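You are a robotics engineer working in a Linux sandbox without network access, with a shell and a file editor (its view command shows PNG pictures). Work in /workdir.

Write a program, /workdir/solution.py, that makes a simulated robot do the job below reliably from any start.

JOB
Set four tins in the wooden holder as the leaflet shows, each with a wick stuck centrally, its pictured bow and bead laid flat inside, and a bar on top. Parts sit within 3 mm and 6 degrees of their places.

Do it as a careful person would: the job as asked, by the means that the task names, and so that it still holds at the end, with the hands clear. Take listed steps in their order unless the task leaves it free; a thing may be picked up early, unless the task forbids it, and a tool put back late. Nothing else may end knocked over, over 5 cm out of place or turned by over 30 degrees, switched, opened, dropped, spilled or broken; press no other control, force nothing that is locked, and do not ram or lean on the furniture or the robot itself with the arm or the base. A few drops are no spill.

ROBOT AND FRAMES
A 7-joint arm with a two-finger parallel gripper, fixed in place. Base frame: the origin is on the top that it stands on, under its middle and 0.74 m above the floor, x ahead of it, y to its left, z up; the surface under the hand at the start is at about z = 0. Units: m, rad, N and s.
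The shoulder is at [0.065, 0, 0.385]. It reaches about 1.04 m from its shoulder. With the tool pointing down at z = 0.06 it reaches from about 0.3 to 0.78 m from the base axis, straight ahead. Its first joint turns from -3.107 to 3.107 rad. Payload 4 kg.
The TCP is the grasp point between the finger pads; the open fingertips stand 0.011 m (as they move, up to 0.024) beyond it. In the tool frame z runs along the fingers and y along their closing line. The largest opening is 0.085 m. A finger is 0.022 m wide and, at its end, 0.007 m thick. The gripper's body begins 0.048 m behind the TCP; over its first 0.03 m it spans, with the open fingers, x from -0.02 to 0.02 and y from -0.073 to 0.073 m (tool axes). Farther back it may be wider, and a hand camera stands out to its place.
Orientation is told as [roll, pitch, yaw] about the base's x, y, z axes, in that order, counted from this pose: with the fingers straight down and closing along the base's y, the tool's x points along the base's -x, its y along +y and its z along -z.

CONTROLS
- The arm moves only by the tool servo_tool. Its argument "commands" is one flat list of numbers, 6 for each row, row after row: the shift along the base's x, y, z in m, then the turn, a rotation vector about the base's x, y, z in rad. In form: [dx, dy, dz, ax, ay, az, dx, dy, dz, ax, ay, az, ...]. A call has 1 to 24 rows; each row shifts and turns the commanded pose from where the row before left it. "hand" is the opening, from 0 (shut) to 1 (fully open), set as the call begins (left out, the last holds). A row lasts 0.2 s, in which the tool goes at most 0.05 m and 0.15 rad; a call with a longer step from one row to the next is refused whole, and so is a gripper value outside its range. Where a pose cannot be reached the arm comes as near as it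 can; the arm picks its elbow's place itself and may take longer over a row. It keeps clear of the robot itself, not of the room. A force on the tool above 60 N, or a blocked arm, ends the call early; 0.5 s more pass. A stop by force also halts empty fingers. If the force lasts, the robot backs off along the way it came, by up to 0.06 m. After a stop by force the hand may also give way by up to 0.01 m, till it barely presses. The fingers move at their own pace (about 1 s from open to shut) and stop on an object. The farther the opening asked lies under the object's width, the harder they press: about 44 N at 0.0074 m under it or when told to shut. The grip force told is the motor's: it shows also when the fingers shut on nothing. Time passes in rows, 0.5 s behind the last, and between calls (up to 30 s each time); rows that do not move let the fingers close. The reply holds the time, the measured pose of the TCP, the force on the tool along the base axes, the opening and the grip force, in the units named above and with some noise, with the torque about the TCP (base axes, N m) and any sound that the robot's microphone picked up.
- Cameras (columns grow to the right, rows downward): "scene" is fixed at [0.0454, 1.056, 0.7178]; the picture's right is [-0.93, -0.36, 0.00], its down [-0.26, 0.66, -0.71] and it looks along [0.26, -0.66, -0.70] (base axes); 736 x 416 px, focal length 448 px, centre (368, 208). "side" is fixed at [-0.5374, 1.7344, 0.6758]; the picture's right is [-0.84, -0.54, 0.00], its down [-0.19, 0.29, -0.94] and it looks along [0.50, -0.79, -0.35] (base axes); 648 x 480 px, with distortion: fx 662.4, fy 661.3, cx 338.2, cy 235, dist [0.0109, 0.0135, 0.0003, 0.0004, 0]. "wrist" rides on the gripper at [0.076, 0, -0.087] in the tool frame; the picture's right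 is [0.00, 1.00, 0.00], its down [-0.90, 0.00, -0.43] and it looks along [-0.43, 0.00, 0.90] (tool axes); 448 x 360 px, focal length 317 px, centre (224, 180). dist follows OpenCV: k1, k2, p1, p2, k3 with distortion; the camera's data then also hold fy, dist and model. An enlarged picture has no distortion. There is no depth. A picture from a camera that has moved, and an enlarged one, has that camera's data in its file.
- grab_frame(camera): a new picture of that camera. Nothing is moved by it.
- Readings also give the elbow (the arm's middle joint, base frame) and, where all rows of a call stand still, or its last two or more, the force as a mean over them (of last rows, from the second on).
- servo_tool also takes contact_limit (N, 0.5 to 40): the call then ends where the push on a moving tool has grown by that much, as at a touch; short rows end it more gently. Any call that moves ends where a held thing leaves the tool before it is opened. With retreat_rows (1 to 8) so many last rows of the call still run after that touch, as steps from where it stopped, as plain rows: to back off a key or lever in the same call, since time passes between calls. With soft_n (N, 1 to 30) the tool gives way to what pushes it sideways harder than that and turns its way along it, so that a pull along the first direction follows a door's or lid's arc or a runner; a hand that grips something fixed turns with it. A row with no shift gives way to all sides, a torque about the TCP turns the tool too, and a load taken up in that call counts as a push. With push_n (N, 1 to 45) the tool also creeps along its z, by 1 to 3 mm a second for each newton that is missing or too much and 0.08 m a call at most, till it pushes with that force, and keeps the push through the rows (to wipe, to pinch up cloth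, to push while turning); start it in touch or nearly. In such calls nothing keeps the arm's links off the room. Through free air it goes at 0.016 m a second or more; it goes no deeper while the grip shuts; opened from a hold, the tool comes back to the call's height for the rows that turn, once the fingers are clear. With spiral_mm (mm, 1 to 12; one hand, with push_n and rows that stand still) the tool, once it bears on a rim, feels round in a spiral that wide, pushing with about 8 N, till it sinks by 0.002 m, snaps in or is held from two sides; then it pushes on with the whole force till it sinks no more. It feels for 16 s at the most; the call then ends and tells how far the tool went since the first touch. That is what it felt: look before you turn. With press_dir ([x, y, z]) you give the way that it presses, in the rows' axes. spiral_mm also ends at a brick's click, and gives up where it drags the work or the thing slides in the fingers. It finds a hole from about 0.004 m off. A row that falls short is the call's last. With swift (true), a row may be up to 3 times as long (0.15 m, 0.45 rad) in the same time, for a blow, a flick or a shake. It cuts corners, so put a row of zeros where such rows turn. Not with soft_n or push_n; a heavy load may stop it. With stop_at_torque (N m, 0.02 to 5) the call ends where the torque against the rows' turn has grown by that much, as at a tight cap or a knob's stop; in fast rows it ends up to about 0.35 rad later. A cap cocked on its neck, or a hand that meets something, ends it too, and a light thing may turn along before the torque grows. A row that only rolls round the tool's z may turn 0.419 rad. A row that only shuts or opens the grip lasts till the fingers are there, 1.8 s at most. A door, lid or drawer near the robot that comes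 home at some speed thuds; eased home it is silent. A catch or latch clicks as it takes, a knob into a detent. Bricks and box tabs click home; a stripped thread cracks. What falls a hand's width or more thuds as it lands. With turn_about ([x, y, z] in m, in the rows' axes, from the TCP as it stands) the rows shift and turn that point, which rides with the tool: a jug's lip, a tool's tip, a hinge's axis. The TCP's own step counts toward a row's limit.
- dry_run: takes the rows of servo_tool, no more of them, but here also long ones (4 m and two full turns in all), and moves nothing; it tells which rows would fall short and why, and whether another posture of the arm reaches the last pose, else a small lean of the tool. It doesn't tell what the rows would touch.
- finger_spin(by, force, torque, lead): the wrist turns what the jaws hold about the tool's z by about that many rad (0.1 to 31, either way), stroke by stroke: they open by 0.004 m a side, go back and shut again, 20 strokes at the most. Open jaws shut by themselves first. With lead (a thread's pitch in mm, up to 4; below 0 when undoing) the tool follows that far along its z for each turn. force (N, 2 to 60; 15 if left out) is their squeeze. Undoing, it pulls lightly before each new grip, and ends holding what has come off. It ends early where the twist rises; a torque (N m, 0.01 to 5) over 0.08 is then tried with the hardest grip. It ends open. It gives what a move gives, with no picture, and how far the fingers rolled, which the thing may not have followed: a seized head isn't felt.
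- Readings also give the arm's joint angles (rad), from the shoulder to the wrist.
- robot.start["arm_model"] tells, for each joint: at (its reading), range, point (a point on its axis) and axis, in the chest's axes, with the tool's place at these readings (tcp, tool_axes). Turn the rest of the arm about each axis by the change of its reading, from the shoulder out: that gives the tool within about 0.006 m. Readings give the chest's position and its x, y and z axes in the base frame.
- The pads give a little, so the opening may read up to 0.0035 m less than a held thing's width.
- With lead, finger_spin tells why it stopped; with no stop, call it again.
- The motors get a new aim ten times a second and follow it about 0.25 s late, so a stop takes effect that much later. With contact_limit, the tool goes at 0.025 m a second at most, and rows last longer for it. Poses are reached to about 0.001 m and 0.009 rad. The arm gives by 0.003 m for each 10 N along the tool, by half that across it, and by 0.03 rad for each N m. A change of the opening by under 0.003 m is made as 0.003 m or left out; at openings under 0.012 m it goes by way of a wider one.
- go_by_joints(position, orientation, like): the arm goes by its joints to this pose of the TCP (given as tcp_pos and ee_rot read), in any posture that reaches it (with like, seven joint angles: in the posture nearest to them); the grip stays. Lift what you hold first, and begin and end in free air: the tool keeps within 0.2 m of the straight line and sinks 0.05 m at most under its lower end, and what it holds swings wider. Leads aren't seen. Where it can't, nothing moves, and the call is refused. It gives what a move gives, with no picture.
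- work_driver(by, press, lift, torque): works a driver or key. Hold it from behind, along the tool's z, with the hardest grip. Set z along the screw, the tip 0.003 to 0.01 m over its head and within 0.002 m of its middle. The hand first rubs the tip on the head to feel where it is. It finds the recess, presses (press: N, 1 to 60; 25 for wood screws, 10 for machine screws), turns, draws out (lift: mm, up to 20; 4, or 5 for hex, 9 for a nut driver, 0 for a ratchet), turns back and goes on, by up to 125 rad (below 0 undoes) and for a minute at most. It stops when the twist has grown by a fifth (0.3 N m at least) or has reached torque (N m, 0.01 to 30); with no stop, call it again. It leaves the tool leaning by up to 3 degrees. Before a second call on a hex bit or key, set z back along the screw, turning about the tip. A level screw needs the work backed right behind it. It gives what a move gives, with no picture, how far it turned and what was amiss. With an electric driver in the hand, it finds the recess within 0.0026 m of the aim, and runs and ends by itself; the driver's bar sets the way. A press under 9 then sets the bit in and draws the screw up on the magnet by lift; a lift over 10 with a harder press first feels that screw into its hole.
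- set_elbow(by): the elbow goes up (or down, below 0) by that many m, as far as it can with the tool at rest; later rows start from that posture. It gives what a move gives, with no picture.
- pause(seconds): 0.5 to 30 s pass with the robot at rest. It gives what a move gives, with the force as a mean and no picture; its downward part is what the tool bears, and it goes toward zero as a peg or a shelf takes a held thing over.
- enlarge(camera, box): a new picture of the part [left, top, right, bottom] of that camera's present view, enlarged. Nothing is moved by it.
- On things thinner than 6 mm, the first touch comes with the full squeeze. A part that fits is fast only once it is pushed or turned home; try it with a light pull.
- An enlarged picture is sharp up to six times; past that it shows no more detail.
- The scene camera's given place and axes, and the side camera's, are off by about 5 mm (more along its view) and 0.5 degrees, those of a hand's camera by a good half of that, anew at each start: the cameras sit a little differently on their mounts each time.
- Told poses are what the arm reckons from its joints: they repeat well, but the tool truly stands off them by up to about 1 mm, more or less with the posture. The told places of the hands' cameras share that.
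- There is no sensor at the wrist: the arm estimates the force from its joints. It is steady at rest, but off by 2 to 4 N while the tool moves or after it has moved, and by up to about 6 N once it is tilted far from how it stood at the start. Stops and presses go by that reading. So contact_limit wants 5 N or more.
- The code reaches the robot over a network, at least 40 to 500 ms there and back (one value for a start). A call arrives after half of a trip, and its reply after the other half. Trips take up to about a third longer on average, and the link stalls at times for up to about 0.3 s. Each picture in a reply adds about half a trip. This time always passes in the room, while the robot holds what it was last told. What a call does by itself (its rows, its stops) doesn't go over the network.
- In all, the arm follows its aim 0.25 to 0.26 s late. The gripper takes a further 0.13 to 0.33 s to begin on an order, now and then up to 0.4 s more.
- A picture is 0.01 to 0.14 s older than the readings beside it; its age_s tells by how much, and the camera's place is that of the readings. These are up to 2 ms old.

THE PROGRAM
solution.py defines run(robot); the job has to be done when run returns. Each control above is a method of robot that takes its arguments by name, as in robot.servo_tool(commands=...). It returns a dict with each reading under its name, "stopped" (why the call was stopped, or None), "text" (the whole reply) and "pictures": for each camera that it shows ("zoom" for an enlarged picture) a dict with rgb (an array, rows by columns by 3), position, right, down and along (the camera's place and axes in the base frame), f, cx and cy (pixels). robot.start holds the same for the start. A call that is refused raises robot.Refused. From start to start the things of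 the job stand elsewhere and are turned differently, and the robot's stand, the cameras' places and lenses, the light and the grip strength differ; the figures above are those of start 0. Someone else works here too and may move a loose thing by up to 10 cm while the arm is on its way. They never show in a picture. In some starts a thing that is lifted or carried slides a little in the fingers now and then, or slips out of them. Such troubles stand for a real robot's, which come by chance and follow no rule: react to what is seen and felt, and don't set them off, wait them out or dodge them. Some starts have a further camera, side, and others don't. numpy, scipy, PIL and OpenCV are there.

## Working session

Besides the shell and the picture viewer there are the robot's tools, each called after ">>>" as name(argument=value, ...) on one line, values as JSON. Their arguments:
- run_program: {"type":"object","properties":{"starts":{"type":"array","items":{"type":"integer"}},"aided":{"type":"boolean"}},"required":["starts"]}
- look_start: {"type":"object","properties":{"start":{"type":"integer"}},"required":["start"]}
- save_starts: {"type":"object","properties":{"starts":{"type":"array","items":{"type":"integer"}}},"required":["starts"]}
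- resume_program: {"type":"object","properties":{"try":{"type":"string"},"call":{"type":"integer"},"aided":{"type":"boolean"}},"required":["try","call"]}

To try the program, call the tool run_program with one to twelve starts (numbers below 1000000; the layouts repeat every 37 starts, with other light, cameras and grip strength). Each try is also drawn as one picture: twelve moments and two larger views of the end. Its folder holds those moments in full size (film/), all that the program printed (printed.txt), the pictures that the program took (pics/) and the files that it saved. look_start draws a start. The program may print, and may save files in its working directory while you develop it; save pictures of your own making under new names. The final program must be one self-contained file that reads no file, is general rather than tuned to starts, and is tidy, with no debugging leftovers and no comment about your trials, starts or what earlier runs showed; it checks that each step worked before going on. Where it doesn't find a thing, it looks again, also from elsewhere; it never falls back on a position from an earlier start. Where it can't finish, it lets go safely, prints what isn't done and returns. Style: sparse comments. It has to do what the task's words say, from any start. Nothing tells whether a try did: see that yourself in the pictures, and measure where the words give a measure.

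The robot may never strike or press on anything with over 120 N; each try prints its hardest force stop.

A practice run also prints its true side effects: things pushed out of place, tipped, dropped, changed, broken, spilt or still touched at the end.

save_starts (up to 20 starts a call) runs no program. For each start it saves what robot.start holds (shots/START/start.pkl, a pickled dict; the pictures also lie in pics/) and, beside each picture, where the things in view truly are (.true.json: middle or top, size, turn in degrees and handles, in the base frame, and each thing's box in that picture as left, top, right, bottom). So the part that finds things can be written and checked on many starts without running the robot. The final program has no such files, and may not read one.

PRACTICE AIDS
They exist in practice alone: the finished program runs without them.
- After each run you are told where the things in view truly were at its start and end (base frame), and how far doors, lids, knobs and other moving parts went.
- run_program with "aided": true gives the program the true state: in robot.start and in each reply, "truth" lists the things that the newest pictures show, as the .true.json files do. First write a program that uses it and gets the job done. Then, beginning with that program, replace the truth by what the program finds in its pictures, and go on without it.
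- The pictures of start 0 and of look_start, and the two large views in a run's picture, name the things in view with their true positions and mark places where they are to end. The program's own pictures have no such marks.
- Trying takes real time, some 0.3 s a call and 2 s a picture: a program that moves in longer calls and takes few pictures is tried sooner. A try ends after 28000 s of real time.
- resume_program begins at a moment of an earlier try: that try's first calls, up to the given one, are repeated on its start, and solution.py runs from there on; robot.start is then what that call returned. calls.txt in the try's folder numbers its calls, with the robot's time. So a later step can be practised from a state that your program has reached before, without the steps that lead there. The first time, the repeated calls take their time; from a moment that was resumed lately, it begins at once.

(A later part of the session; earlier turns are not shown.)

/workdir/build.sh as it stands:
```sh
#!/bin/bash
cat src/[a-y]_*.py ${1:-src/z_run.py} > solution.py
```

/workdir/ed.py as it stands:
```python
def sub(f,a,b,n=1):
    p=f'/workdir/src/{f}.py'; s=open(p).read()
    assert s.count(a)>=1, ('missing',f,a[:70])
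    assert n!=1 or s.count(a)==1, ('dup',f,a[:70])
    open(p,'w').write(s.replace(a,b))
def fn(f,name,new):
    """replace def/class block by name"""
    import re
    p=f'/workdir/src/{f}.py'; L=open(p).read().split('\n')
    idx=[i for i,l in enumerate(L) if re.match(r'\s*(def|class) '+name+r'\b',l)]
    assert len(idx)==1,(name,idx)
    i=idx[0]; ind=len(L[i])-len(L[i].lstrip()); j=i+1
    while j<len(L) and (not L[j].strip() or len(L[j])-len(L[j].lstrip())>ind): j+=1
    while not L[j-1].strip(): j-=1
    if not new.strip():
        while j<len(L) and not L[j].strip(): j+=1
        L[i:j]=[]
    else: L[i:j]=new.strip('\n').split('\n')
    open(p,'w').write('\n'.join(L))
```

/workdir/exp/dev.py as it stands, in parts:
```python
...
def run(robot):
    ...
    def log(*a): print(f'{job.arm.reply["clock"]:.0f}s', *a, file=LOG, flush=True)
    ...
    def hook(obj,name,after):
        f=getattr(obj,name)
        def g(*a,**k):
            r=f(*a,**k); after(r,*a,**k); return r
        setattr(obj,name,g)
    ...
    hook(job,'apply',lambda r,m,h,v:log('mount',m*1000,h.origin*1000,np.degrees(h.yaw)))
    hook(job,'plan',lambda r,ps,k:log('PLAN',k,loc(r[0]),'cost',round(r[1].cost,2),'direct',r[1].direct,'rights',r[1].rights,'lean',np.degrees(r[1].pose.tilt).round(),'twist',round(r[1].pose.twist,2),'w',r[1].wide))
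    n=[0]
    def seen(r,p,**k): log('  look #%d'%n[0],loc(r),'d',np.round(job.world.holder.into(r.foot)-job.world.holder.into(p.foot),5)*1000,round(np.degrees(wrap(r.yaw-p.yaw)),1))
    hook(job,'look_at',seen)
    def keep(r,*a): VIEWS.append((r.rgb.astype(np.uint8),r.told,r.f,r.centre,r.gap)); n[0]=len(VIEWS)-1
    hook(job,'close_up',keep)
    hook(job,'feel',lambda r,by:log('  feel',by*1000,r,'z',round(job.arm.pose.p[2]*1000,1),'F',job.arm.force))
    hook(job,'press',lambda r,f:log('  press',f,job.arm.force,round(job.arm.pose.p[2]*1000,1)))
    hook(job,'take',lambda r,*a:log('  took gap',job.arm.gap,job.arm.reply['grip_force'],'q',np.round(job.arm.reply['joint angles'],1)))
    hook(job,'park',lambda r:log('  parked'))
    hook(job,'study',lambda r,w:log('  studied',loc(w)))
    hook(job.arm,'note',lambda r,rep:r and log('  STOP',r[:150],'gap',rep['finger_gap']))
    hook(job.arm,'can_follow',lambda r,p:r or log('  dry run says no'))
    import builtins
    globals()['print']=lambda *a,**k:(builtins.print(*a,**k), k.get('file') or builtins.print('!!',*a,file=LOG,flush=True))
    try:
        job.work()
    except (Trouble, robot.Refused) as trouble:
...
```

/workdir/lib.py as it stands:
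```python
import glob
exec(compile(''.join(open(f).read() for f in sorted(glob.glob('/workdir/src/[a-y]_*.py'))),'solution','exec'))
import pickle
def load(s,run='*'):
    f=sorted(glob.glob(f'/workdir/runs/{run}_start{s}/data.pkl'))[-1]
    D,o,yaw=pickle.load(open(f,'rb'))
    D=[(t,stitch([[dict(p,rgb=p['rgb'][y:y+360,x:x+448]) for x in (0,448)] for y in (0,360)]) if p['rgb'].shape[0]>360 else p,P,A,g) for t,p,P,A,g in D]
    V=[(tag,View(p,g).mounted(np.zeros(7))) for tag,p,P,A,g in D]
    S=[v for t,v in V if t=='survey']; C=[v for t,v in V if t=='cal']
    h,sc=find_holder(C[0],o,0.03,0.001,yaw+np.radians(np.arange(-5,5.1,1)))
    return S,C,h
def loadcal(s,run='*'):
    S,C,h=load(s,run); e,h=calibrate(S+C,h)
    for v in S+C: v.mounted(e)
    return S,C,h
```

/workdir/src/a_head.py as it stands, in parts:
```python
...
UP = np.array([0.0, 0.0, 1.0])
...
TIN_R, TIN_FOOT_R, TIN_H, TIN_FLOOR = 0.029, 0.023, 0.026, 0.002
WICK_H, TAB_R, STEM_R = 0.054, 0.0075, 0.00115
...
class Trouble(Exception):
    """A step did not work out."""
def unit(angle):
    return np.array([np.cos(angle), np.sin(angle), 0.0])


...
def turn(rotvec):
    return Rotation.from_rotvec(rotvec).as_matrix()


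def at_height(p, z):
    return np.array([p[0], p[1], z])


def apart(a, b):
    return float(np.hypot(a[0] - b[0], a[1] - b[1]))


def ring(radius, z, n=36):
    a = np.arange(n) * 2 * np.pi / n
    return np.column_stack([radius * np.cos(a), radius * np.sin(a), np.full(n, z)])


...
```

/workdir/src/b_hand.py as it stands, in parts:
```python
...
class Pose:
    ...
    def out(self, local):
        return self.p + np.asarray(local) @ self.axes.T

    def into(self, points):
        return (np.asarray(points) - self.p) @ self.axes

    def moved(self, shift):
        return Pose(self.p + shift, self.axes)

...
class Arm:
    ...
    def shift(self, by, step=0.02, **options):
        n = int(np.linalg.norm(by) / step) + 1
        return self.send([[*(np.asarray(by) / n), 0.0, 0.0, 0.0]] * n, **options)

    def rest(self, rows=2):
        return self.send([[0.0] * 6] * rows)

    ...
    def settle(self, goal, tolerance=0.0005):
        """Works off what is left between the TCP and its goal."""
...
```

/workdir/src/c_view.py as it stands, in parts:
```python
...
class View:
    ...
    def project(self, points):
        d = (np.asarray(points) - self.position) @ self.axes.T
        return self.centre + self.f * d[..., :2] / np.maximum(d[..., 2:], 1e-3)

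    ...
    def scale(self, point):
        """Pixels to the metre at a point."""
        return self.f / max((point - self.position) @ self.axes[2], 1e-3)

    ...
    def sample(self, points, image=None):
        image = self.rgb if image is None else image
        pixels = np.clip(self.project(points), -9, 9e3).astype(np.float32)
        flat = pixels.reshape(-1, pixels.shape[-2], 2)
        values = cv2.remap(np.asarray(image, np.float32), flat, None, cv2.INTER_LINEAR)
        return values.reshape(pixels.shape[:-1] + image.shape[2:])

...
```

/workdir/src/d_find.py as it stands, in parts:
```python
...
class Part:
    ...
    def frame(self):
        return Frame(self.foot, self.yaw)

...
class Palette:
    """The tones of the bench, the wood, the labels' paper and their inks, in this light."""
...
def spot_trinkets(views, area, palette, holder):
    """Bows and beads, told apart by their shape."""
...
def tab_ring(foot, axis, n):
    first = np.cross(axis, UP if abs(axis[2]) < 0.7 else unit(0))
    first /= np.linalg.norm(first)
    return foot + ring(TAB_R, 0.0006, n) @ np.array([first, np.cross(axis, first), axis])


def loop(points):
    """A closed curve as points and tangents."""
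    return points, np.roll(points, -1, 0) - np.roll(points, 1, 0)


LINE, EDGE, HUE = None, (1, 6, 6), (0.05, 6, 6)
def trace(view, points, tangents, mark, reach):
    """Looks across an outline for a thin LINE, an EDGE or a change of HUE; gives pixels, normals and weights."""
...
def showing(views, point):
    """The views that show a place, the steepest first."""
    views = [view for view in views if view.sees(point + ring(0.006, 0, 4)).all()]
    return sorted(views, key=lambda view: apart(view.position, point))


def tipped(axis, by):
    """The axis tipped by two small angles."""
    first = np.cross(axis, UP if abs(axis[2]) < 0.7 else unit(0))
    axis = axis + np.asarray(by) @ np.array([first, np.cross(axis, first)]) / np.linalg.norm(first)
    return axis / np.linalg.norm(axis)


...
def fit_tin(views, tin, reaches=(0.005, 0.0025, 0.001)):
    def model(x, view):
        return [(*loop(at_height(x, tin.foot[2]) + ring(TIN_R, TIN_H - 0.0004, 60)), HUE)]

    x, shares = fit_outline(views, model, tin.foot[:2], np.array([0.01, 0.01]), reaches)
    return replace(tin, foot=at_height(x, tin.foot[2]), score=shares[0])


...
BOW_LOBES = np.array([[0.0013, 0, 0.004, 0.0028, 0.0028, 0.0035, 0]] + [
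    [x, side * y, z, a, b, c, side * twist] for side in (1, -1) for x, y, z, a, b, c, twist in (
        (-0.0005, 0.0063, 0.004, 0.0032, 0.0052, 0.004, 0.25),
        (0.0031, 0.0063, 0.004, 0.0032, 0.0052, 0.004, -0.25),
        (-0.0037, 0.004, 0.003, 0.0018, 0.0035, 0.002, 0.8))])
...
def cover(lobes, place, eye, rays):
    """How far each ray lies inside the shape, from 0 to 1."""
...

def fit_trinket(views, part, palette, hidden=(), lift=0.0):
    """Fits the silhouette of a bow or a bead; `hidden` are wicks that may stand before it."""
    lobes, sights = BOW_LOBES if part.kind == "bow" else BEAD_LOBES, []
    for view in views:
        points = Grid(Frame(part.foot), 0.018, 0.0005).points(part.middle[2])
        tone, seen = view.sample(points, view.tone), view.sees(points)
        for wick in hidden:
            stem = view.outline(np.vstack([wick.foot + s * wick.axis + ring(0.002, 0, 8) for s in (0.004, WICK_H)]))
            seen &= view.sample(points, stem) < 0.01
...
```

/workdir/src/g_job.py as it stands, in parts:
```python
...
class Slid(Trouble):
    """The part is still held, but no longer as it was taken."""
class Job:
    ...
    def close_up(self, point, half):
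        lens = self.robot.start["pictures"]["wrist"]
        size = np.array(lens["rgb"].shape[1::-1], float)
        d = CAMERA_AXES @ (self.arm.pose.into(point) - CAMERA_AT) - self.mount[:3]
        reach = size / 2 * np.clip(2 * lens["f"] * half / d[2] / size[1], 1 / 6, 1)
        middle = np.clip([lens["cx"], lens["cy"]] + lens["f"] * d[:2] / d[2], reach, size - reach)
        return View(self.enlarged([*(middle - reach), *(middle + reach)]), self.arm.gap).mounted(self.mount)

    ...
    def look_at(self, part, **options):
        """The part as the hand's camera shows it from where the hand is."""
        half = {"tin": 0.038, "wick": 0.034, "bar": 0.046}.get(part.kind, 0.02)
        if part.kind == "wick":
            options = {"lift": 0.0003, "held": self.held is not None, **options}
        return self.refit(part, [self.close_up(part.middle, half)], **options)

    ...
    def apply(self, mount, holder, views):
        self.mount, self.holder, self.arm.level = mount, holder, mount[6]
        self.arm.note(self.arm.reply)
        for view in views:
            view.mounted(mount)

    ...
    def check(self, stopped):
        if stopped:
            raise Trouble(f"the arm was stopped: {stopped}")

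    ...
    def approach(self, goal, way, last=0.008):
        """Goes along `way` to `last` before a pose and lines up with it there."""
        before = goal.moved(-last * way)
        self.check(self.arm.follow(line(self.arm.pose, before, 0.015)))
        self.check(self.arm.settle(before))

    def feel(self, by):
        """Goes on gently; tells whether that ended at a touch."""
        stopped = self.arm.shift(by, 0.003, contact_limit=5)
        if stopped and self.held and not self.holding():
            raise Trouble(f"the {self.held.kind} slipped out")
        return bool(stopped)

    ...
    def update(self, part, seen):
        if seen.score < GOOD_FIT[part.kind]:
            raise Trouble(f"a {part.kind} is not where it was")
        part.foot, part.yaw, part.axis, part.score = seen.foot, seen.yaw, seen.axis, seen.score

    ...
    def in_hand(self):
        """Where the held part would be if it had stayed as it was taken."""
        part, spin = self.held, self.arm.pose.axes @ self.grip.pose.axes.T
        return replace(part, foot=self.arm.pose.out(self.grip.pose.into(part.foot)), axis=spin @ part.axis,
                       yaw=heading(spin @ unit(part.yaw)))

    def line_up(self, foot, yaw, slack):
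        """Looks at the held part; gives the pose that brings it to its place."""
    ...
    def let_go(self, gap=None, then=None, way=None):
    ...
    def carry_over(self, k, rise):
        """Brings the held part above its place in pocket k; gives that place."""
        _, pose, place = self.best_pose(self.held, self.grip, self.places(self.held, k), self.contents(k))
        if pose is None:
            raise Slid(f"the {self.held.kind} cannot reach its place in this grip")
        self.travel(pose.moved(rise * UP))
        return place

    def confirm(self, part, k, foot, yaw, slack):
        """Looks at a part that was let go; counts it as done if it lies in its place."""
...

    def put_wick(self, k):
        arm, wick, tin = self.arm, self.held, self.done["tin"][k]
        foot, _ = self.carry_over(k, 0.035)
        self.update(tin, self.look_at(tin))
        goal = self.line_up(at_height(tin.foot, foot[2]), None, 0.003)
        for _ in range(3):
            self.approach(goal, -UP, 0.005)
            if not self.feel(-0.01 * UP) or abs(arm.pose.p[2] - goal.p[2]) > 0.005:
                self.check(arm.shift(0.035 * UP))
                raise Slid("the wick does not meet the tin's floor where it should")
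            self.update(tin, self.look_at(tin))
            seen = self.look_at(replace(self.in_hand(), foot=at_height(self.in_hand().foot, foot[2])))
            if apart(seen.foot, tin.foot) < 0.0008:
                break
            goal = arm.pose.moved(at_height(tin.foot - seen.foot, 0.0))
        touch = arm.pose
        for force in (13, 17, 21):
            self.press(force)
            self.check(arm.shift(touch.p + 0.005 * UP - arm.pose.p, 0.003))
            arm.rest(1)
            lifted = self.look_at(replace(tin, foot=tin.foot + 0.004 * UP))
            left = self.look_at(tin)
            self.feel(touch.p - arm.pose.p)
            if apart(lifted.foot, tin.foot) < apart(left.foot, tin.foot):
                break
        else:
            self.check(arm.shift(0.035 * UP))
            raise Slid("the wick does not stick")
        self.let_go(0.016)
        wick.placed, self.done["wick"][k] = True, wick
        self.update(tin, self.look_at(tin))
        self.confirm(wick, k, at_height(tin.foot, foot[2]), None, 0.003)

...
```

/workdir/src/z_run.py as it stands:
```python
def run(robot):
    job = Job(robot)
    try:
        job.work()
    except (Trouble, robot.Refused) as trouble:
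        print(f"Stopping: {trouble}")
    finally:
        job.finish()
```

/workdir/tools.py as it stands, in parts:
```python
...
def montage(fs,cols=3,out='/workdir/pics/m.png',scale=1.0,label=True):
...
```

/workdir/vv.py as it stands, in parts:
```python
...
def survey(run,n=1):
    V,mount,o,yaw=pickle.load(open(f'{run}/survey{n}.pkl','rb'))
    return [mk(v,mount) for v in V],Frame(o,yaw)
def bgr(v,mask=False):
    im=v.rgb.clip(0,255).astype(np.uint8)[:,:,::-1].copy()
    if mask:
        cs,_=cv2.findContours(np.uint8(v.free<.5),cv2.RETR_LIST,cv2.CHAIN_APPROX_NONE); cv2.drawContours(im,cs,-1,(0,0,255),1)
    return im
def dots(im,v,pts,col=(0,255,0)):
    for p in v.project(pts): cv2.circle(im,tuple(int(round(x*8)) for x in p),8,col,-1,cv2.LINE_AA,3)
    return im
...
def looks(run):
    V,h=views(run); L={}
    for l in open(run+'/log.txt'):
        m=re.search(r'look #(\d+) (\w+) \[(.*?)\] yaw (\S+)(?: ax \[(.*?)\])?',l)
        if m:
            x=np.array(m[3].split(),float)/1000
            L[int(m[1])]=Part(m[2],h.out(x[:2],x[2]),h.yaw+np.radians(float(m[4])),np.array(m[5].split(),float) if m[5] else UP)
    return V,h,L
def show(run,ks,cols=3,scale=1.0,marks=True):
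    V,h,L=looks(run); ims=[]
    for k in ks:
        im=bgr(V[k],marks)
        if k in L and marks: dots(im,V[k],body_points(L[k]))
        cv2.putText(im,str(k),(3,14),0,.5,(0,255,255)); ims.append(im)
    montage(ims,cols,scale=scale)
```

```bash
cd /workdir && python - <<'E'
from ed import *
fn('g_job','put_wick','''
    def put_wick(self, k):
        arm, wick, tin = self.arm, self.held, self.done["tin"][k]
        foot, _ = self.carry_over(k, 0.035)
        self.update(tin, self.look_at(tin))
        goal = self.line_up(at_height(tin.foot, foot[2]), None, 0.003)
        for _ in range(3):
            self.approach(goal, -UP, 0.005)
            if not self.feel(-0.01 * UP) or abs(arm.pose.p[2] - goal.p[2]) > 0.005:
                self.check(arm.shift(0.035 * UP))
                raise Slid("the wick does not meet the tin's floor where it should")
            self.update(tin, self.look_at(tin))
            seen = self.look_at(replace(self.in_hand(), foot=at_height(self.in_hand().foot, foot[2])))
            if apart(seen.foot, tin.foot) < 0.0008:
                break
            goal = arm.pose.moved(at_height(tin.foot - seen.foot, 0.0))
        stuck = False
        for force, depth in ((11, 0.009), (16, 0.034)):
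            self.press(force, depth)
            stuck = self.lifts(tin)
            if stuck:
                break
        self.let_go(0.014)
        if not stuck:
            raise Trouble("the wick does not stick")
        wick.placed, self.done["wick"][k] = True, wick
        self.update(tin, self.look_at(tin))
        self.confirm(wick, k, at_height(tin.foot, foot[2]), None, 0.003)
''')
fn('g_job','press','''
    def press(self, force, most):
        """Bears down on what the hand touches, by `most` at the most, and eases off again."""
        arm, depth = self.arm, 0.0
        self.check(arm.shift(0.002 * UP))
        arm.rest(1)
        free = arm.force[2]
        while depth < most + 0.002 and arm.force[2] - free < force:
            step = 0.0018 if depth else 0.006
            self.check(arm.shift(-step * UP, 0.002))
            depth += step
        arm.rest(6)
        self.check(arm.shift(np.clip((arm.force[2] - free) / 2500, 0, depth) * UP, 0.003))

    def lifts(self, tin):
        """Whether the tin comes up with the hand; it is set down again."""
        arm, low = self.arm, self.arm.pose
        self.check(arm.shift(0.005 * UP, 0.003))
        self.check(arm.settle(low.moved(0.005 * UP), 0.001))
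        up = replace(tin, foot=tin.foot + arm.pose.p - low.p)
        view = [self.close_up(tin.middle, 0.04)]
        lifted = apart(fit_tin(view, up).foot, up.foot) < apart(fit_tin(view, tin).foot, tin.foot)
        self.feel(low.p - 0.001 * UP - arm.pose.p)
        return lifted
''')
s=open('exp/dev.py').read()
s=s.replace("lambda r,f:log('  press',f,","lambda r,f,m:log('  press',f,")
s=s.replace("    hook(job,'park'","    hook(job,'lifts',lambda r,t:log('  lifts',r))\n    hook(job,'park'")
open('exp/dev.py','w').write(s)
E
./build.sh exp/dev.py
```

```text
(no output)
```

>>> run_program(starts=[0,2,5])

```text
start 0: the program ran to its end; ended at 890 s after 666 calls; force stops 0; side effects: wt bow0 is still touched; wt tin1 is still touched; picture: runs/022_start0/film.png
truly, at the start (base frame, m): unwicked tin middle [0.212, 0.672, 0.013], turned -129.0 degrees; tabbed wick middle [0.19, 0.301, 0.027], turned -136.0 degrees; puffy black bow middle [0.251, 0.247, 0.008], turned -80.0 degrees; large yellow bead middle [0.209, 0.201, 0.011], turned -90.0 degrees; wick bar middle [0.468, 0.701, 0.006], turned 145.0 degrees; unwicked tin middle [0.073, 0.474, 0.013], turned 24.0 degrees; tabbed wick middle [0.37, 0.261, 0.027], turned 70.0 degrees; puffy red bow middle [0.167, 0.247, 0.008], turned -105.0 degrees; large green bead middle [0.293, 0.201, 0.011], turned -90.0 degrees; wick bar middle [0.348, 0.554, 0.006], turned -97.0 degrees; unwicked tin middle [0.39, 0.443, 0.013], turned 142.0 degrees; tabbed wick middle [0.391, 0.089, 0.027], turned -164.0 degrees; puffy blue bow middle [0.293, 0.247, 0.008], turned -90.0 degrees; large pink bead middle [0.167, 0.201, 0.011], turned -90.0 degrees; wick bar middle [0.25, 0.568, 0.006],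 turned 98.0 degrees; unwicked tin middle [0.072, 0.671, 0.013], turned -63.0 degrees
truly, at the end (base frame, m): unwicked tin middle [0.282, 0.357, 0.019], turned -144.0 degrees; tabbed wick middle [0.282, 0.357, 0.035], turned -138.0 degrees; puffy black bow middle [0.292, 0.443, 0.18], turned -89.0 degrees; large yellow bead middle [0.209, 0.201, 0.011], turned -90.0 degrees; wick bar middle [0.468, 0.701, 0.006], turned 145.0 degrees; unwicked tin middle [0.282, 0.443, 0.182], turned -7.0 degrees; tabbed wick middle [0.282, 0.443, 0.198], turned 85.0 degrees; puffy red bow middle [0.167, 0.247, 0.008], turned -105.0 degrees; large green bead middle [0.293, 0.201, 0.011], turned -90.0 degrees; wick bar middle [0.348, 0.554, 0.006], turned -97.0 degrees; unwicked tin middle [0.189, 0.357, 0.019], turned 158.0 degrees; tabbed wick middle [0.19, 0.444, 0.035], turned -104.0 degrees; puffy blue bow middle [0.2, 0.444, 0.013], turned -90.0 degrees; large pink bead middle [0.167, 0.201, 0.011], turned -90.0 degrees; wick bar middle [0.25, 0.568, 0.006], turned 98.0 degrees; unwicked tin middle [0.19, 0.443, 0.019], turned -78.0 degrees
bow 2: the bow has slid in the fingers
bow 2: the bow has slid in the fingers
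bow 2: the bow has slid in the fingers
Stopping: bow 2 could not be put in
Not done: bow 2, bow 3, bow 4, bead 1, bead 2, bead 3, bead 4, bar 1, bar 2, bar 3, bar 4
real 382

start 2: the program ran to its end; ended at 749 s after 549 calls; force stops 0; side effects: none; picture: runs/022_start2/film.png
truly, at the start (base frame, m): unwicked tin middle [0.422, 0.375, 0.013], turned 77.0 degrees; tabbed wick middle [0.578, -0.079, 0.027], turned 75.0 degrees; puffy black bow middle [0.423, -0.003, 0.008], turned -125.0 degrees; large yellow bead middle [0.361, -0.006, 0.011], turned -135.0 degrees; wick bar middle [0.72, 0.2, 0.006], turned -70.0 degrees; unwicked tin middle [0.398, 0.268, 0.013], turned -130.0 degrees; tabbed wick middle [0.399, -0.202, 0.027], turned 80.0 degrees; puffy red bow middle [0.364, 0.056, 0.008], turned -150.0 degrees; large green bead middle [0.42, -0.065, 0.011], turned -135.0 degrees; wick bar middle [0.757, 0.31, 0.006], turned -50.0 degrees; unwicked tin middle [0.333, 0.181, 0.013], turned 45.0 degrees; tabbed wick middle [0.311, -0.115, 0.027], turned 52.0 degrees; puffy blue bow middle [0.453, -0.033, 0.008], turned -135.0 degrees; large pink bead middle [0.331, 0.024, 0.011], turned -135.0 degrees; wick bar middle [0.502, 0.302, 0.006], turned 0.0 degrees; unwicked tin middle [0.677, 0.081, 0.013], turned -135.0 degrees
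truly, at the end (base frame, m): unwicked tin middle [0.518, 0.179, 0.019], turned 45.0 degrees; tabbed wick middle [0.578, -0.079, 0.027], turned 75.0 degrees; puffy black bow middle [0.423, -0.003, 0.008], turned -125.0 degrees; large yellow bead middle [0.361, -0.006, 0.011], turned -135.0 degrees; wick bar middle [0.72, 0.2, 0.006], turned -70.0 degrees; unwicked tin middle [0.522, 0.053, 0.019], turned -175.0 degrees; tabbed wick middle [0.518, 0.179, 0.035], turned 123.0 degrees; puffy red bow middle [0.364, 0.056, 0.008], turned -150.0 degrees; large green bead middle [0.42, -0.065, 0.011], turned -135.0 degrees; wick bar middle [0.757, 0.31, 0.006], turned -50.0 degrees; unwicked tin middle [0.583, 0.114, 0.019], turned 31.0 degrees; tabbed wick middle [0.311, -0.115, 0.027], turned 52.0 degrees; puffy blue bow middle [0.453, -0.033, 0.008], turned -135.0 degrees; large pink bead middle [0.331, 0.024, 0.011], turned -135.0 degrees; wick bar middle [0.502, 0.302, 0.006], turned 0.0 degrees; unwicked tin middle [0.457, 0.118, 0.019], turned -120.0 degrees
wick 1: the wick does not stick
wick 1: the wick does not meet the tin's floor where it should
wick 1: the wick does not stick
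Stopping: wick 1 could not be put in
Not done: wick 1, wick 2, wick 3, wick 4, bow 1, bow 2, bow 3, bow 4, bead 1, bead 2, bead 3, bead 4, bar 1, bar 2, bar 3, bar 4
real 350

start 5: the program ran to its end; ended at 705 s after 573 calls; force stops 0; side effects: none; picture: runs/022_start5/film.png
truly, at the start (base frame, m): unwicked tin middle [0.151, 0.612, 0.013], turned 170.0 degrees; tabbed wick middle [0.115, 0.343, 0.027], turned 168.0 degrees; puffy black bow middle [0.251, 0.297, 0.008], turned -80.0 degrees; large yellow bead middle [0.209, 0.251, 0.011], turned -90.0 degrees; wick bar middle [0.438, 0.747, 0.006], turned 74.0 degrees; unwicked tin middle [0.137, 0.772, 0.013], turned 146.0 degrees; tabbed wick middle [0.401, 0.3, 0.027], turned -107.0 degrees; puffy red bow middle [0.167, 0.297, 0.008], turned -105.0 degrees; large green bead middle [0.293, 0.251, 0.011], turned -90.0 degrees; wick bar middle [0.375, 0.463, 0.006], turned -29.0 degrees; unwicked tin middle [0.266, 0.701, 0.013], turned 91.0 degrees; tabbed wick middle [0.064, 0.284, 0.027], turned 19.0 degrees; puffy blue bow middle [0.293, 0.297, 0.008], turned -90.0 degrees; large pink bead middle [0.167, 0.251, 0.011], turned -90.0 degrees; wick bar middle [0.316, 0.797, 0.006], turned 42.0 degrees; unwicked tin middle [0.366, 0.628, 0.013], turned 19.0 degrees
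truly, at the end (base frame, m): unwicked tin middle [0.282, 0.493, 0.019], turned 159.0 degrees; tabbed wick middle [0.283, 0.494, 0.035], turned 158.0 degrees; puffy black bow middle [0.251, 0.297, 0.008], turned -80.0 degrees; large yellow bead middle [0.209, 0.251, 0.011], turned -90.0 degrees; wick bar middle [0.438, 0.747, 0.006], turned 74.0 degrees; unwicked tin middle [0.189, 0.407, 0.019], turned 131.0 degrees; tabbed wick middle [0.401, 0.3, 0.027], turned -107.0 degrees; puffy red bow middle [0.167, 0.297, 0.008], turned -105.0 degrees; large green bead middle [0.293, 0.251, 0.011], turned -90.0 degrees; wick bar middle [0.375, 0.463, 0.006], turned -29.0 degrees; unwicked tin middle [0.282, 0.407, 0.019], turned 77.0 degrees; tabbed wick middle [0.064, 0.284, 0.027], turned 19.0 degrees; puffy blue bow middle [0.293, 0.297, 0.008], turned -90.0 degrees; large pink bead middle [0.167, 0.251, 0.011], turned -90.0 degrees; wick bar middle [0.316, 0.797, 0.006], turned 42.0 degrees; unwicked tin middle [0.19, 0.493, 0.019], turned 33.0 degrees
wick 2: the wick does not stick
wick 2: a tin is not where it was
wick 2: a tin is not where it was
Stopping: wick 2 could not be put in
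Not done: wick 2, wick 3, wick 4, bow 1, bow 2, bow 3, bow 4, bead 1, bead 2, bead 3, bead 4, bar 1, bar 2, bar 3, bar 4
real 323
```

```bash
cd /workdir && ./lg 022 0 | sed -n '/PLAN 0 wick/,$p' | grep -v "touch gap" | sed -n '7,13p;38,200p' | cut -c1-105; echo; ./lg 022 2 | sed -n '/PLAN 0 wick/,$p' | grep -v "touch gap"| sed -n 7,20p | cut -c1-100; echo;  ./lg 022 5 | sed -n '/PLAN 1 wick/,$p' | grep -v "touch gap"| sed -n 7,26p | cut -c1-100
```

```text
319s feel [ -0. -0. -10.] True z 63.6 F [-0.3 -0.7 2.8]
319s look #15 tin [-45.7 43.46 6. ] yaw -0.0 sc 0.97 d [0.19 0.39] 0.0
319s look #16 wick [-45.6 43.92 8. ] yaw 60.1 ax [-0.01 -0. 1. ] sc 0.95 d [-0.24 1.16] 0.0
328s press 11 [-1.2 1. 3. ] 63.9
332s feel [ 0.4 -0.2 -5.2] False z 63.6 F [-1.7 0.1 3.1]
332s lifts False
341s press 16 [-1.9 0.5 3.5] 63.3
425s feel [ -0. -0. -10.] True z 63.9 F [-1.5 0.8 2.3]
425s look #32 tin [ 46.09 -42.37 6. ] yaw -0.0 sc 0.96 d [-0.07 0.26] 0.0
425s look #33 wick [ 45.82 -42.76 8. ] yaw 0.0 ax [-0. 0.01 1. ] sc 0.96 d [-0.32 1.3 ] 0.0
434s press 11 [-1.5 1. 2.1] 63.7
438s feel [ 0.4 -0.3 -6.3] True z 63.9 F [-0.3 1. 3.1]
438s lifts True
443s look #35 tin [ 46.85 -42.38 6. ] yaw -0.0 sc 1.00 d [ 0.76 -0.01] 0.0
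443s look #36 wick [ 46.19 -43.59 8.01] yaw -0.0 ax [-0. 0. 1.] sc 0.99 d [-0.67 -1.21] 0.0
443s PLAN 3 wick [ 14.18 -237.16 -0.31] yaw -0.0 ax [0. 0.01 1. ] sc 0.83 cost 0.33 DFalse RFalse lean [-
449s look #37 wick [ 14.25 -237.22 -0.3 ] yaw -0.0 ax [0.01 0.01 1. ] sc 0.73 d [ 0.07 -0.06] 0.0
458s feel [ -3.65 -3.26 -25.51] False z 55.9 F [-0.9 -1.3 0.4]
468s took gap 0.0023 37.5 q [ 0.6 0.7 -0.1 2.3 0.2 0.3 -0.2]
478s feel [ 0.25 -0.71 -9.6 ] False z 57.2 F [-1.1 1.9 -0.6]
484s parked
484s PLAN 3 wick [160. -80. 0.] yaw 30.0 ax [0. 0. 1.] sc 0.73 cost 0.0 DTrue RFalse lean [ 0. -0. 0.] tw
488s look #38 wick [160.27 -80.7 0.01] yaw 30.0 ax [0. 0. 1.] sc 0.97 d [ 0.27 -0.7 ] 0.0
497s feel [ -0.46 -0.14 -26.29] False z 56.3 F [-0.5 1.8 2.3]
504s took gap 0.0023 37.6 q [ 0.7 0.8 -0.2 1.8 0.2 0.5 -0.1]
508s look #39 tin [-46.25 -42.83 6. ] yaw -0.0 sc 0.98 d [0.06 0.12] 0.0
508s look #40 wick [-46.68 -42.31 43.02] yaw 60.0 ax [-0. 0.01 1. ] sc 0.92 d [-0.08 0.67] 0.0
512s feel [ -0. -0. -10.] True z 64.0 F [-1.6 0.8 0.9]
512s look #41 tin [-46.33 -42.19 6. ] yaw -0.0 sc 0.95 d [-0.08 0.64] 0.0
512s look #42 wick [-45.98 -42.33 8. ] yaw 59.9 ax [0. 0.01 1. ] sc 0.91 d [-0.18 0.95] 0.0
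521s press 11 [-1.9 0.3 0.2] 63.9
524s feel [ 0.2 0.1 -6.8] False z 63.9 F [-2.6 -0.3 2.6]
524s lifts True
530s look #44 tin [-46.15 -42.76 6. ] yaw -0.0 sc 1.00 d [ 0.18 -0.57] 0.0
530s look #45 wick [-45.89 -43.58 8.01] yaw 30.0 ax [-0.01 0. 1. ] sc 0.95 d [ 0.26 -0.82] 0.0
530s PLAN 0 bow [ 57.14 -152.97 4. ] yaw 0.1 sc 0.81 cost 0.0 DTrue RFalse lean [ 0. -0. 0.] twist -0.83 
536s look #46 bow [ 57.18 -153.61 4. ] yaw -0.2 sc 0.85 d [ 0.03 -0.63] -0.3
541s feel [ 0.46 0.16 -14.03] False z 30.6 F [-1.3 1.7 1. ]
546s took gap 0.0229 16.7 q [ 0.8 0.7 0. 2.2 -0.1 0.1 -0.7]
550s look #47 bow [-36.21 43.33 72.22] yaw -0.3 sc 0.70 d [ 0.51 -0.1 ] -0.1
556s feel [ 0.03 0.22 -18.12] False z 44.5 F [0.1 0.9 0.9]
563s look #48 bow [-36.56 43.45 8. ] yaw 1.1 sc 0.80 d [-0.08 0.56] 1.1
563s PLAN 1 bow [ 15.52 -153.23 4. ] yaw 9.8 sc 0.76 cost 0.0 DTrue RFalse lean [ 0. -0. 0.] twist -0.76 
569s look #49 bow [ 15.63 -153.4 4. ] yaw 9.5 sc 0.84 d [ 0.11 -0.17] -0.3
574s feel [ -0.36 0.05 -14.13] False z 30.1 F [ 0. -0.8 -1.3]
580s took gap 0.0229 16.5 q [ 0.9 0.7 0. 2.3 -0.1 0.1 -0.7]
583s look #50 bow [55.66 42.39 72.1 ] yaw -0.6 sc 0.40 d [-0.11 -0.87] -0.7
!! bow 2: the bow has slid in the fingers
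592s feel [ 0.05 -0.27 -10.2 ] False z 26.2 F [-0.1 -0.4 -0.4]
598s parked
688s STOCK 300 
688s PLAN 1 bow [160.52 -80.52 0. ] yaw 60.2 sc 0.78 cost 0.0 DTrue RFalse lean [ 0. -0. 0.] twist 0.3 w 
709s look #51 bow [160.84 -79.81 0. ] yaw 58.9 sc 0.87 d [0.32 0.71] -1.3
717s feel [ 0.75 0.95 -13.43] False z 26.1 F [-0.9 1.4 2. ]
725s took gap 0.0229 16.3 q [ 0.9 0.9 0.3 1.8 -0.4 0.5 0.6]
730s look #52 bow [55.22 43.2 71.52] yaw 2.7 sc 0.37 d [-0.48 0.22] 2.6
!! bow 2: the bow has slid in the fingers
743s feel [ -0.5 0.42 -10.6 ] False z 26.7 F [-0.6 -2. -2.1]
748s parked
845s STOCK 368 
845s PLAN 1 bow [159.01 -79.24 0. ] yaw 61.3 sc 0.79 cost 0.0 DTrue RFalse lean [ 0. -0. 0.] twist 0.31 w
866s look #53 bow [159.66 -79.35 0. ] yaw 60.2 sc 0.87 d [ 0.65 -0.12] -1.1
872s feel [ 0.16 -0.3 -13.93] False z 26.4 F [ 0.6 0.6 -1.1]
878s took gap 0.0229 16.9 q [ 0.6 0.9 -0.3 1.8 0.4 0.5 -0.1]
881s look #54 bow [55.92 42.56 71.89] yaw -2.1 sc 0.41 d [-0.52 -0.37] -2.2
!! bow 2: the bow has slid in the fingers
!! Stopping: bow 2 could not be put in
!! Not done: bow 2, bow 3, bow 4, bead 1, bead 2, bead 3, bead 4, bar 1, bar 2, bar 3, bar 4
!! real 382

342s feel [ -0. -0. -10.] True z 63.8 F [ 1.3 -0.2 3.3]
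342s look #15 tin [-45.81 43.35 6. ] yaw 45.0 sc 0.98 d [-0.05 -0.07] 0.0
342s look #16 wick [-45.47 43.07 8. ] yaw 89.8 ax [-0.01 0. 1. ] sc 0.91 d [0.35 0.71] 0.0
352s press 11 [-0.1 -0.7 3.5] 64.1
356s feel [ 0. -0.1 -5.7] False z 63.7 F [-1.5 0.7 4.9]
356s lifts False
366s press 16 [-1. 0.3 7.1] 63.4
372s feel [ 0. -0.5 -6. ] False z 63.1 F [0.6 0.1 6.2]
372s lifts False
!! wick 1: the wick does not stick
472s STOCK 213 
472s PLAN 0 wick [ 141.47 -136.17 -0.53] yaw 45.0 ax [0. 0.01 1. ] sc 0.97 cost 0.0 DTrue RFalse lea
499s look #19 wick [ 141.3 -135.99 -0.52] yaw 45.0 ax [0. 0. 1.] sc 0.94 d [-0.17 0.18] 0.0
506s feel [ -0.37 0.26 -26.17] False z 56.3 F [0.3 1.6 3.8]

379s feel [ -0. -0. -10.] True z 64.4 F [1.1 0.5 1.6]
379s look #24 tin [46.01 43.54 6. ] yaw -0.0 sc 0.99 d [0.08 0.16] 0.0
379s look #25 wick [45.73 43.52 8. ] yaw -15.1 ax [-0. 0.01 1. ] sc 0.97 d [-0.5 0.13] 0.0
388s press 11 [1. 1.2 4.4] 63.5
393s feel [ 0.3 -0.3 -5.9] True z 63.9 F [-0.6 0.1 1.5]
393s lifts False
416s press 16 [0.7 0.1 6. ] 37.5
422s feel [ 0.1 0.1 -5.4] False z 37.3 F [0.6 0.4 0.5]
422s lifts False
!! wick 2: the wick does not stick
512s STOCK 236 
512s PLAN 1 wick [46.48 44.18 8.87] yaw -0.0 ax [-0. -0. 1.] sc 0.90 cost 0.0 DTrue RFalse lean [ 0.
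537s look #28 wick [46.55 43.96 8.86] yaw -0.0 ax [-0. -0.01 1. ] sc 0.98 d [ 0.07 -0.21] 0.0
545s feel [ -0.93 0.56 -25.84] False z 64.6 F [ 0.1 -0.4 0.1]
551s took gap 0.0025 16.0 q [ 1.2 0.9 0. 1.5 -0. 0.8 -0.1]
553s look #29 tin [46.25 45.31 6. ] yaw -0.0 sc 0.43 d [0.23 1.77] 0.0
!! wick 2: a tin is not where it was
561s feel [ 0.2 0.43 -9.86] True z 59.0 F [-0.3 0.8 -0.4]
566s parked
660s STOCK 309 
```

```bash
cd /workdir && python - <<'E'
from vv import *
V,h,L=looks('runs/022_start0')
ims=[]
def crop(v,p,half,out=420):
    c=v.project(p); r=half*v.scale(p); s=out/2/r
    M=np.array([[s,0,out/2-s*c[0]],[0,s,out/2-s*c[1]]])
    im=cv2.warpAffine(bgr(v),M,(out,out),flags=cv2.INTER_CUBIC)
    return im,lambda P:v.project(P)*s+M[:,2]
for k in (12,33,36):
    p=L[k]; im,pr=crop(V[k],p.foot+0.004*UP,0.012)
    for q in pr(np.vstack([tab_ring(p.foot,p.axis,24),p.foot+np.outer([0,.005,.01,.02,.03],p.axis)])): cv2.circle(im,tuple(int(x) for x in q),2,(0,255,0),-1)
    ims.append(im)
for k in (17,18,34):
    im=bgr(V[k]); t=L[15 if k<30 else 32]
    dots(im,V[k],t.foot+ring(TIN_R,TIN_H,40)); ims.append(im)
    print(k,(V[k].position-V[15 if k<30 else 32].position)*1000,[(h.into(fit_tin([V[k]],replace(t,foot=t.foot+z*UP)).foot)-h.into(t.foot))*1000 for z in (0,.002,.004)])
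montage(ims,3)
E
```

```text
17 [-0.4  0.1  4.6] [array([ 0.12, -0.07]), array([0.11, 0.6 ]), array([-0.07,  1.49])]
18 [-0.3  0.6  4.9] [array([-0.47, -1.32]), array([-0.24, -0.59]), array([-0.09,  0.12])]
34 [0.6 0.2 5.6] [array([-0.05, -1.72]), array([ 0.28, -1.06]), array([ 0.55, -0.41])]
```

View /workdir/pics/m.png

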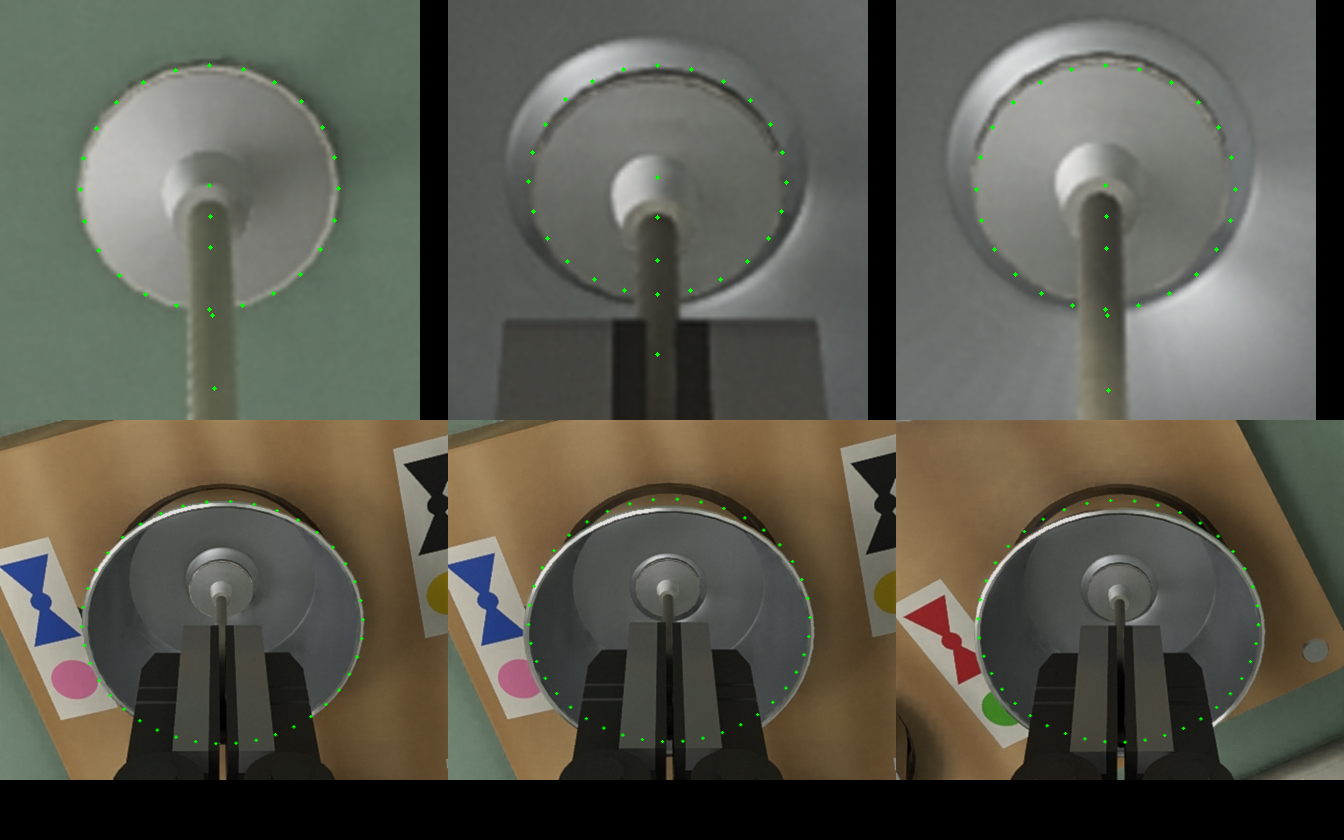

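```bash
cd /workdir && python - <<'E'
from vv import *
show('runs/022_start0',[46,47,48,49,50,52],3,marks=False)
E
```

```text
(no output)
```

View /workdir/pics/m.png

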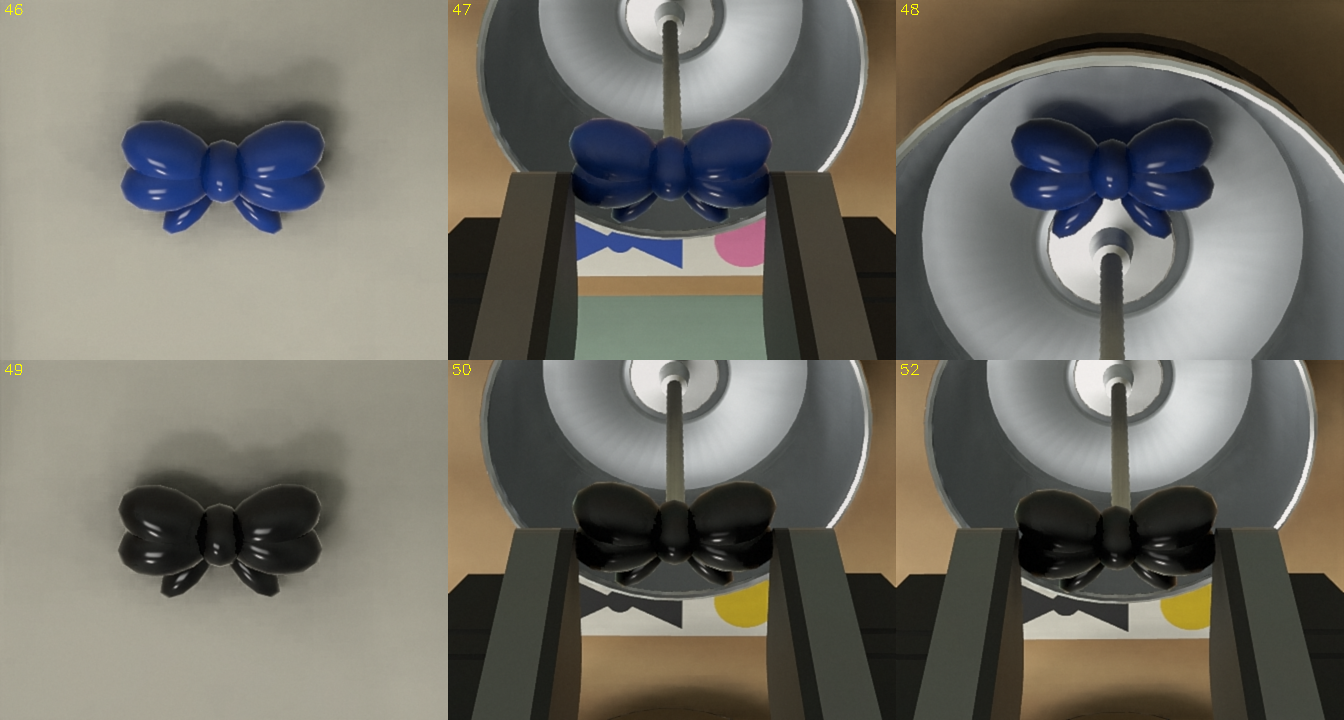

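```bash
cd /workdir && python - <<'E'
from ed import *
sub('d_find','''def fit_trinket(views''','''def contour(lobes, part, view, hidden):
    """Points and tangents, from the part's foot, of its outline as a view shows it."""
    place, points, tangents = np.append(part.foot, part.yaw), [], []
    for k, lobe in enumerate(lobes):
        stretch, middle = turn(UP * (part.yaw + lobe[6])) * lobe[3:6], part.frame.out(lobe[:2], part.foot[2] + lobe[2])
        eye = np.linalg.solve(stretch, view.position - middle)
        rim, along = loop(middle + circle(eye / np.linalg.norm(eye), 1.0, 24 if len(lobes) > 1 else 60) @ stretch.T)
        shown = cover(np.delete(lobes, k, 0), place, view.position, rim - view.position) < 0.1
        shown &= view.sample(rim, hidden) < 0.01
        points.append(rim[shown] - part.foot)
        tangents.append(along[shown])
    return np.vstack(points), np.vstack(tangents)


def fit_trinket(views''')
fn('d_find','tab_ring','''
def square_to(axis):
    """Two unit vectors at right angles to an axis."""
    first = np.cross(axis, UP if abs(axis[2]) < 0.7 else unit(0))
    return np.array([first, np.cross(axis, first)]) / np.linalg.norm(first)


def circle(axis, radius, n):
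    return ring(radius, 0, n)[:, :2] @ square_to(axis)


def tab_ring(foot, axis, n):
    return foot + 0.0008 * axis + circle(axis, TAB_R, n)
''')
fn('d_find','tipped','''
def tipped(axis, by):
    """The axis tipped by two small angles."""
    axis = axis + np.asarray(by) @ square_to(axis)
    return axis / np.linalg.norm(axis)
''')
E
cat > exp/lobes.py <<'E'
from vv import *
V,h,L=looks('runs/022_start0'); S,_=survey('runs/022_start0'); pal=Palette(S,h)
bows=[fit_trinket(showing(S,p.foot)[:4],replace(p,foot=at_height(p.foot,.004)),pal) for p in spot_trinkets(S,(h,.45),pal,h) if p.kind=='bow']
sets=[(showing(S,b.foot)[:7],b) for b in bows]+[([V[k]],L[k]) for k in (46,47,49,51,53)]
def lob(q):
    return np.array([[q[0],0,q[1],q[2],q[3],q[4],0]]+[[x,s*y,z,a,b,c,s*t] for s in (1,-1) for x,y,z,a,b,c,t in q[5:].reshape(3,7)])
B=BOW_LOBES; q0=np.r_[B[0,[0,2,3,4,5]],B[1:4].ravel()]; q=q0.copy()
sp=np.r_[[.001,.0002,.001,.001,.0005],np.tile([.001,.001,.0004,.001,.001,.0006,.3],3)]
X=np.array([[*b.foot[:2],b.yaw] for _,b in sets])
def allpts(lobes,x,z,view):
    P=[];T=[];M=[]; part=Part('bow',at_height(x,z),x[2]); place=np.append(part.foot,part.yaw)
    for k,lobe in enumerate(lobes):
        st,mid=turn(UP*(part.yaw+lobe[6]))*lobe[3:6],part.frame.out(lobe[:2],z+lobe[2])
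        e=np.linalg.solve(st,view.position-mid); e/=np.linalg.norm(e)
        f=np.cross(e,unit(0.3)); f/=np.linalg.norm(f)
        rim,al=loop(mid+ring(1,0,40)[:,:2]@np.array([f,np.cross(e,f)])@st.T)
        P.append(rim);T.append(al)
    return P,T
for reach in (.0015,.001,.0008,.0006,.0006,.0005,.0005):
    tr=[]
    lobes=lob(q)
    for i,(vs,b) in enumerate(sets):
        for v in vs:
            P,T=allpts(lobes,X[i],b.foot[2],v)
            m=np.concatenate([cover(np.delete(lobes,k,0),np.r_[X[i,:2],b.foot[2],X[i,2]],v.position,p-v.position)<.1 for k,p in enumerate(P)])
            t=trace(v,np.vstack(P)[m],np.vstack(T)[m],EDGE,reach); tr.append((i,v,m,t,b.foot[2],1 if len(vs)==1 else .35))
    def res(y):
        qq=q+y[:len(q)]*sp; XX=X+y[len(q):].reshape(-1,3)*[.001,.001,.1]; lb=lob(qq)
        return np.concatenate([((v.project(np.vstack(allpts(lb,XX[i],z,v)[0])[m])-t[0])*t[1]).sum(1)*np.nan_to_num(t[2])*w/.0002 for i,v,m,t,z,w in tr]+[(qq-q0)/sp,y[len(q):]*.3])
    f=least_squares(res,np.zeros(len(q)+X.size),loss='soft_l1',max_nfev=3)
    q=q+f.x[:len(q)]*sp; X=X+f.x[len(q):].reshape(-1,3)*[.001,.001,.1]
print(lob(q)[:4]*1000)
ims=[]
for i in (4,5,6):
    v=sets[i][0][0]; im=bgr(v); P,T=contour(lob(q),Part('bow',at_height(X[i],sets[i][1].foot[2]),X[i,2]),v,v.free*0)
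    ims.append(dots(im,v,P+at_height(X[i],sets[i][1].foot[2])))
montage(ims,3)
lb=lob(q); pts=np.vstack([l[:3]+(turn(UP*l[6])*l[3:6]@Rotation.random(2000).apply(UP).T).T for l in lb]); print(pts.min(0)*1000,pts.max(0)*1000)
E
time python - < exp/lobes.py
```

```text
[[   1.24    0.      3.24    2.67    2.29    4.73    0.  ]
 [   0.14    6.44    3.22    2.82    4.57    3.77  219.41]
 [   3.05    6.04    2.65    2.94    5.01    3.24 -393.19]
 [  -4.17    3.98    1.22    1.36    3.16    2.26  717.81]]
[ -6.48 -10.94  -1.5 ] [ 6.38 10.92  7.96]
real	0m29.695s
user	0m35.285s
sys	0m0.415s
```

View /workdir/pics/m.png

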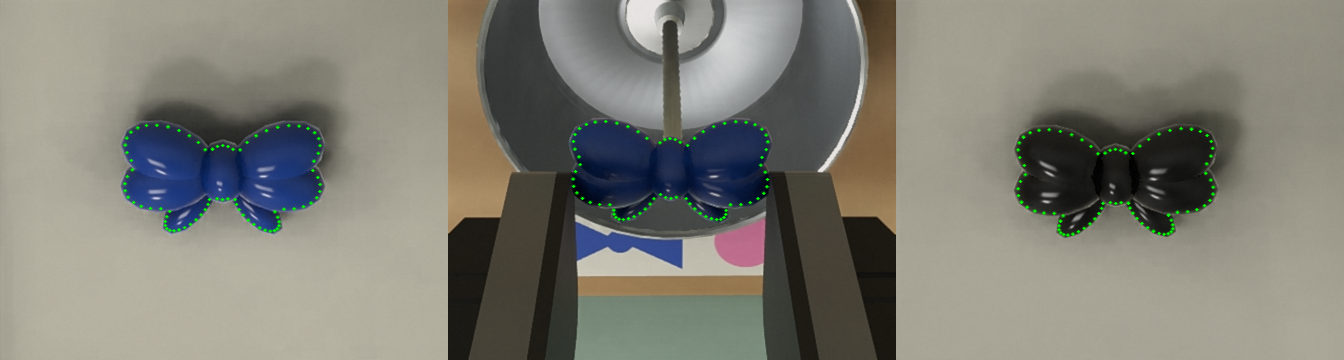

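```bash
cd /workdir && sed -e 's/^sp=.*/q0[[7,14,21]]=[.0037,.0037,.0024]; q0[[10,17,24]]=[.0036,.0036,.0018]; q0[[1,4]]=[.004,.004]; q=q0.copy(); sp=np.r_[[.001,1e-6,.001,.001,1e-6],np.tile([.001,.001,1e-6,.001,.001,1e-6,.3],3)]/' -e 's/^sets=.*/sets=[([V[k]],L[k]) for k in (51,53,48,46,46,47,49)]/' exp/lobes.py > exp/lobes2.py; echo 'print([(h.into(x)-h.into(b.foot))*1000 for x,(_,b) in zip(X,sets)])' >> exp/lobes2.py; python - < exp/lobes2.py
```

```text
[[   1.07    0.      4.      2.9     2.42    4.      0.  ]
 [  -0.08    6.39    3.7     2.97    4.75    3.6   227.06]
 [   2.92    6.03    3.7     3.07    5.13    3.6  -419.43]
 [  -3.69    3.72    2.4     1.62    3.82    1.8   845.49]]
[ -6.75 -11.06   0.  ] [ 6.41 11.07  8.  ]
[array([-0.47, -0.18]), array([-0.46, -0.14]), array([ 0.03, -0.13]), array([-0.05, -0.02]), array([-0.05, -0.02]), array([-0.19,  0.05]), array([-0.41,  0.05])]
```

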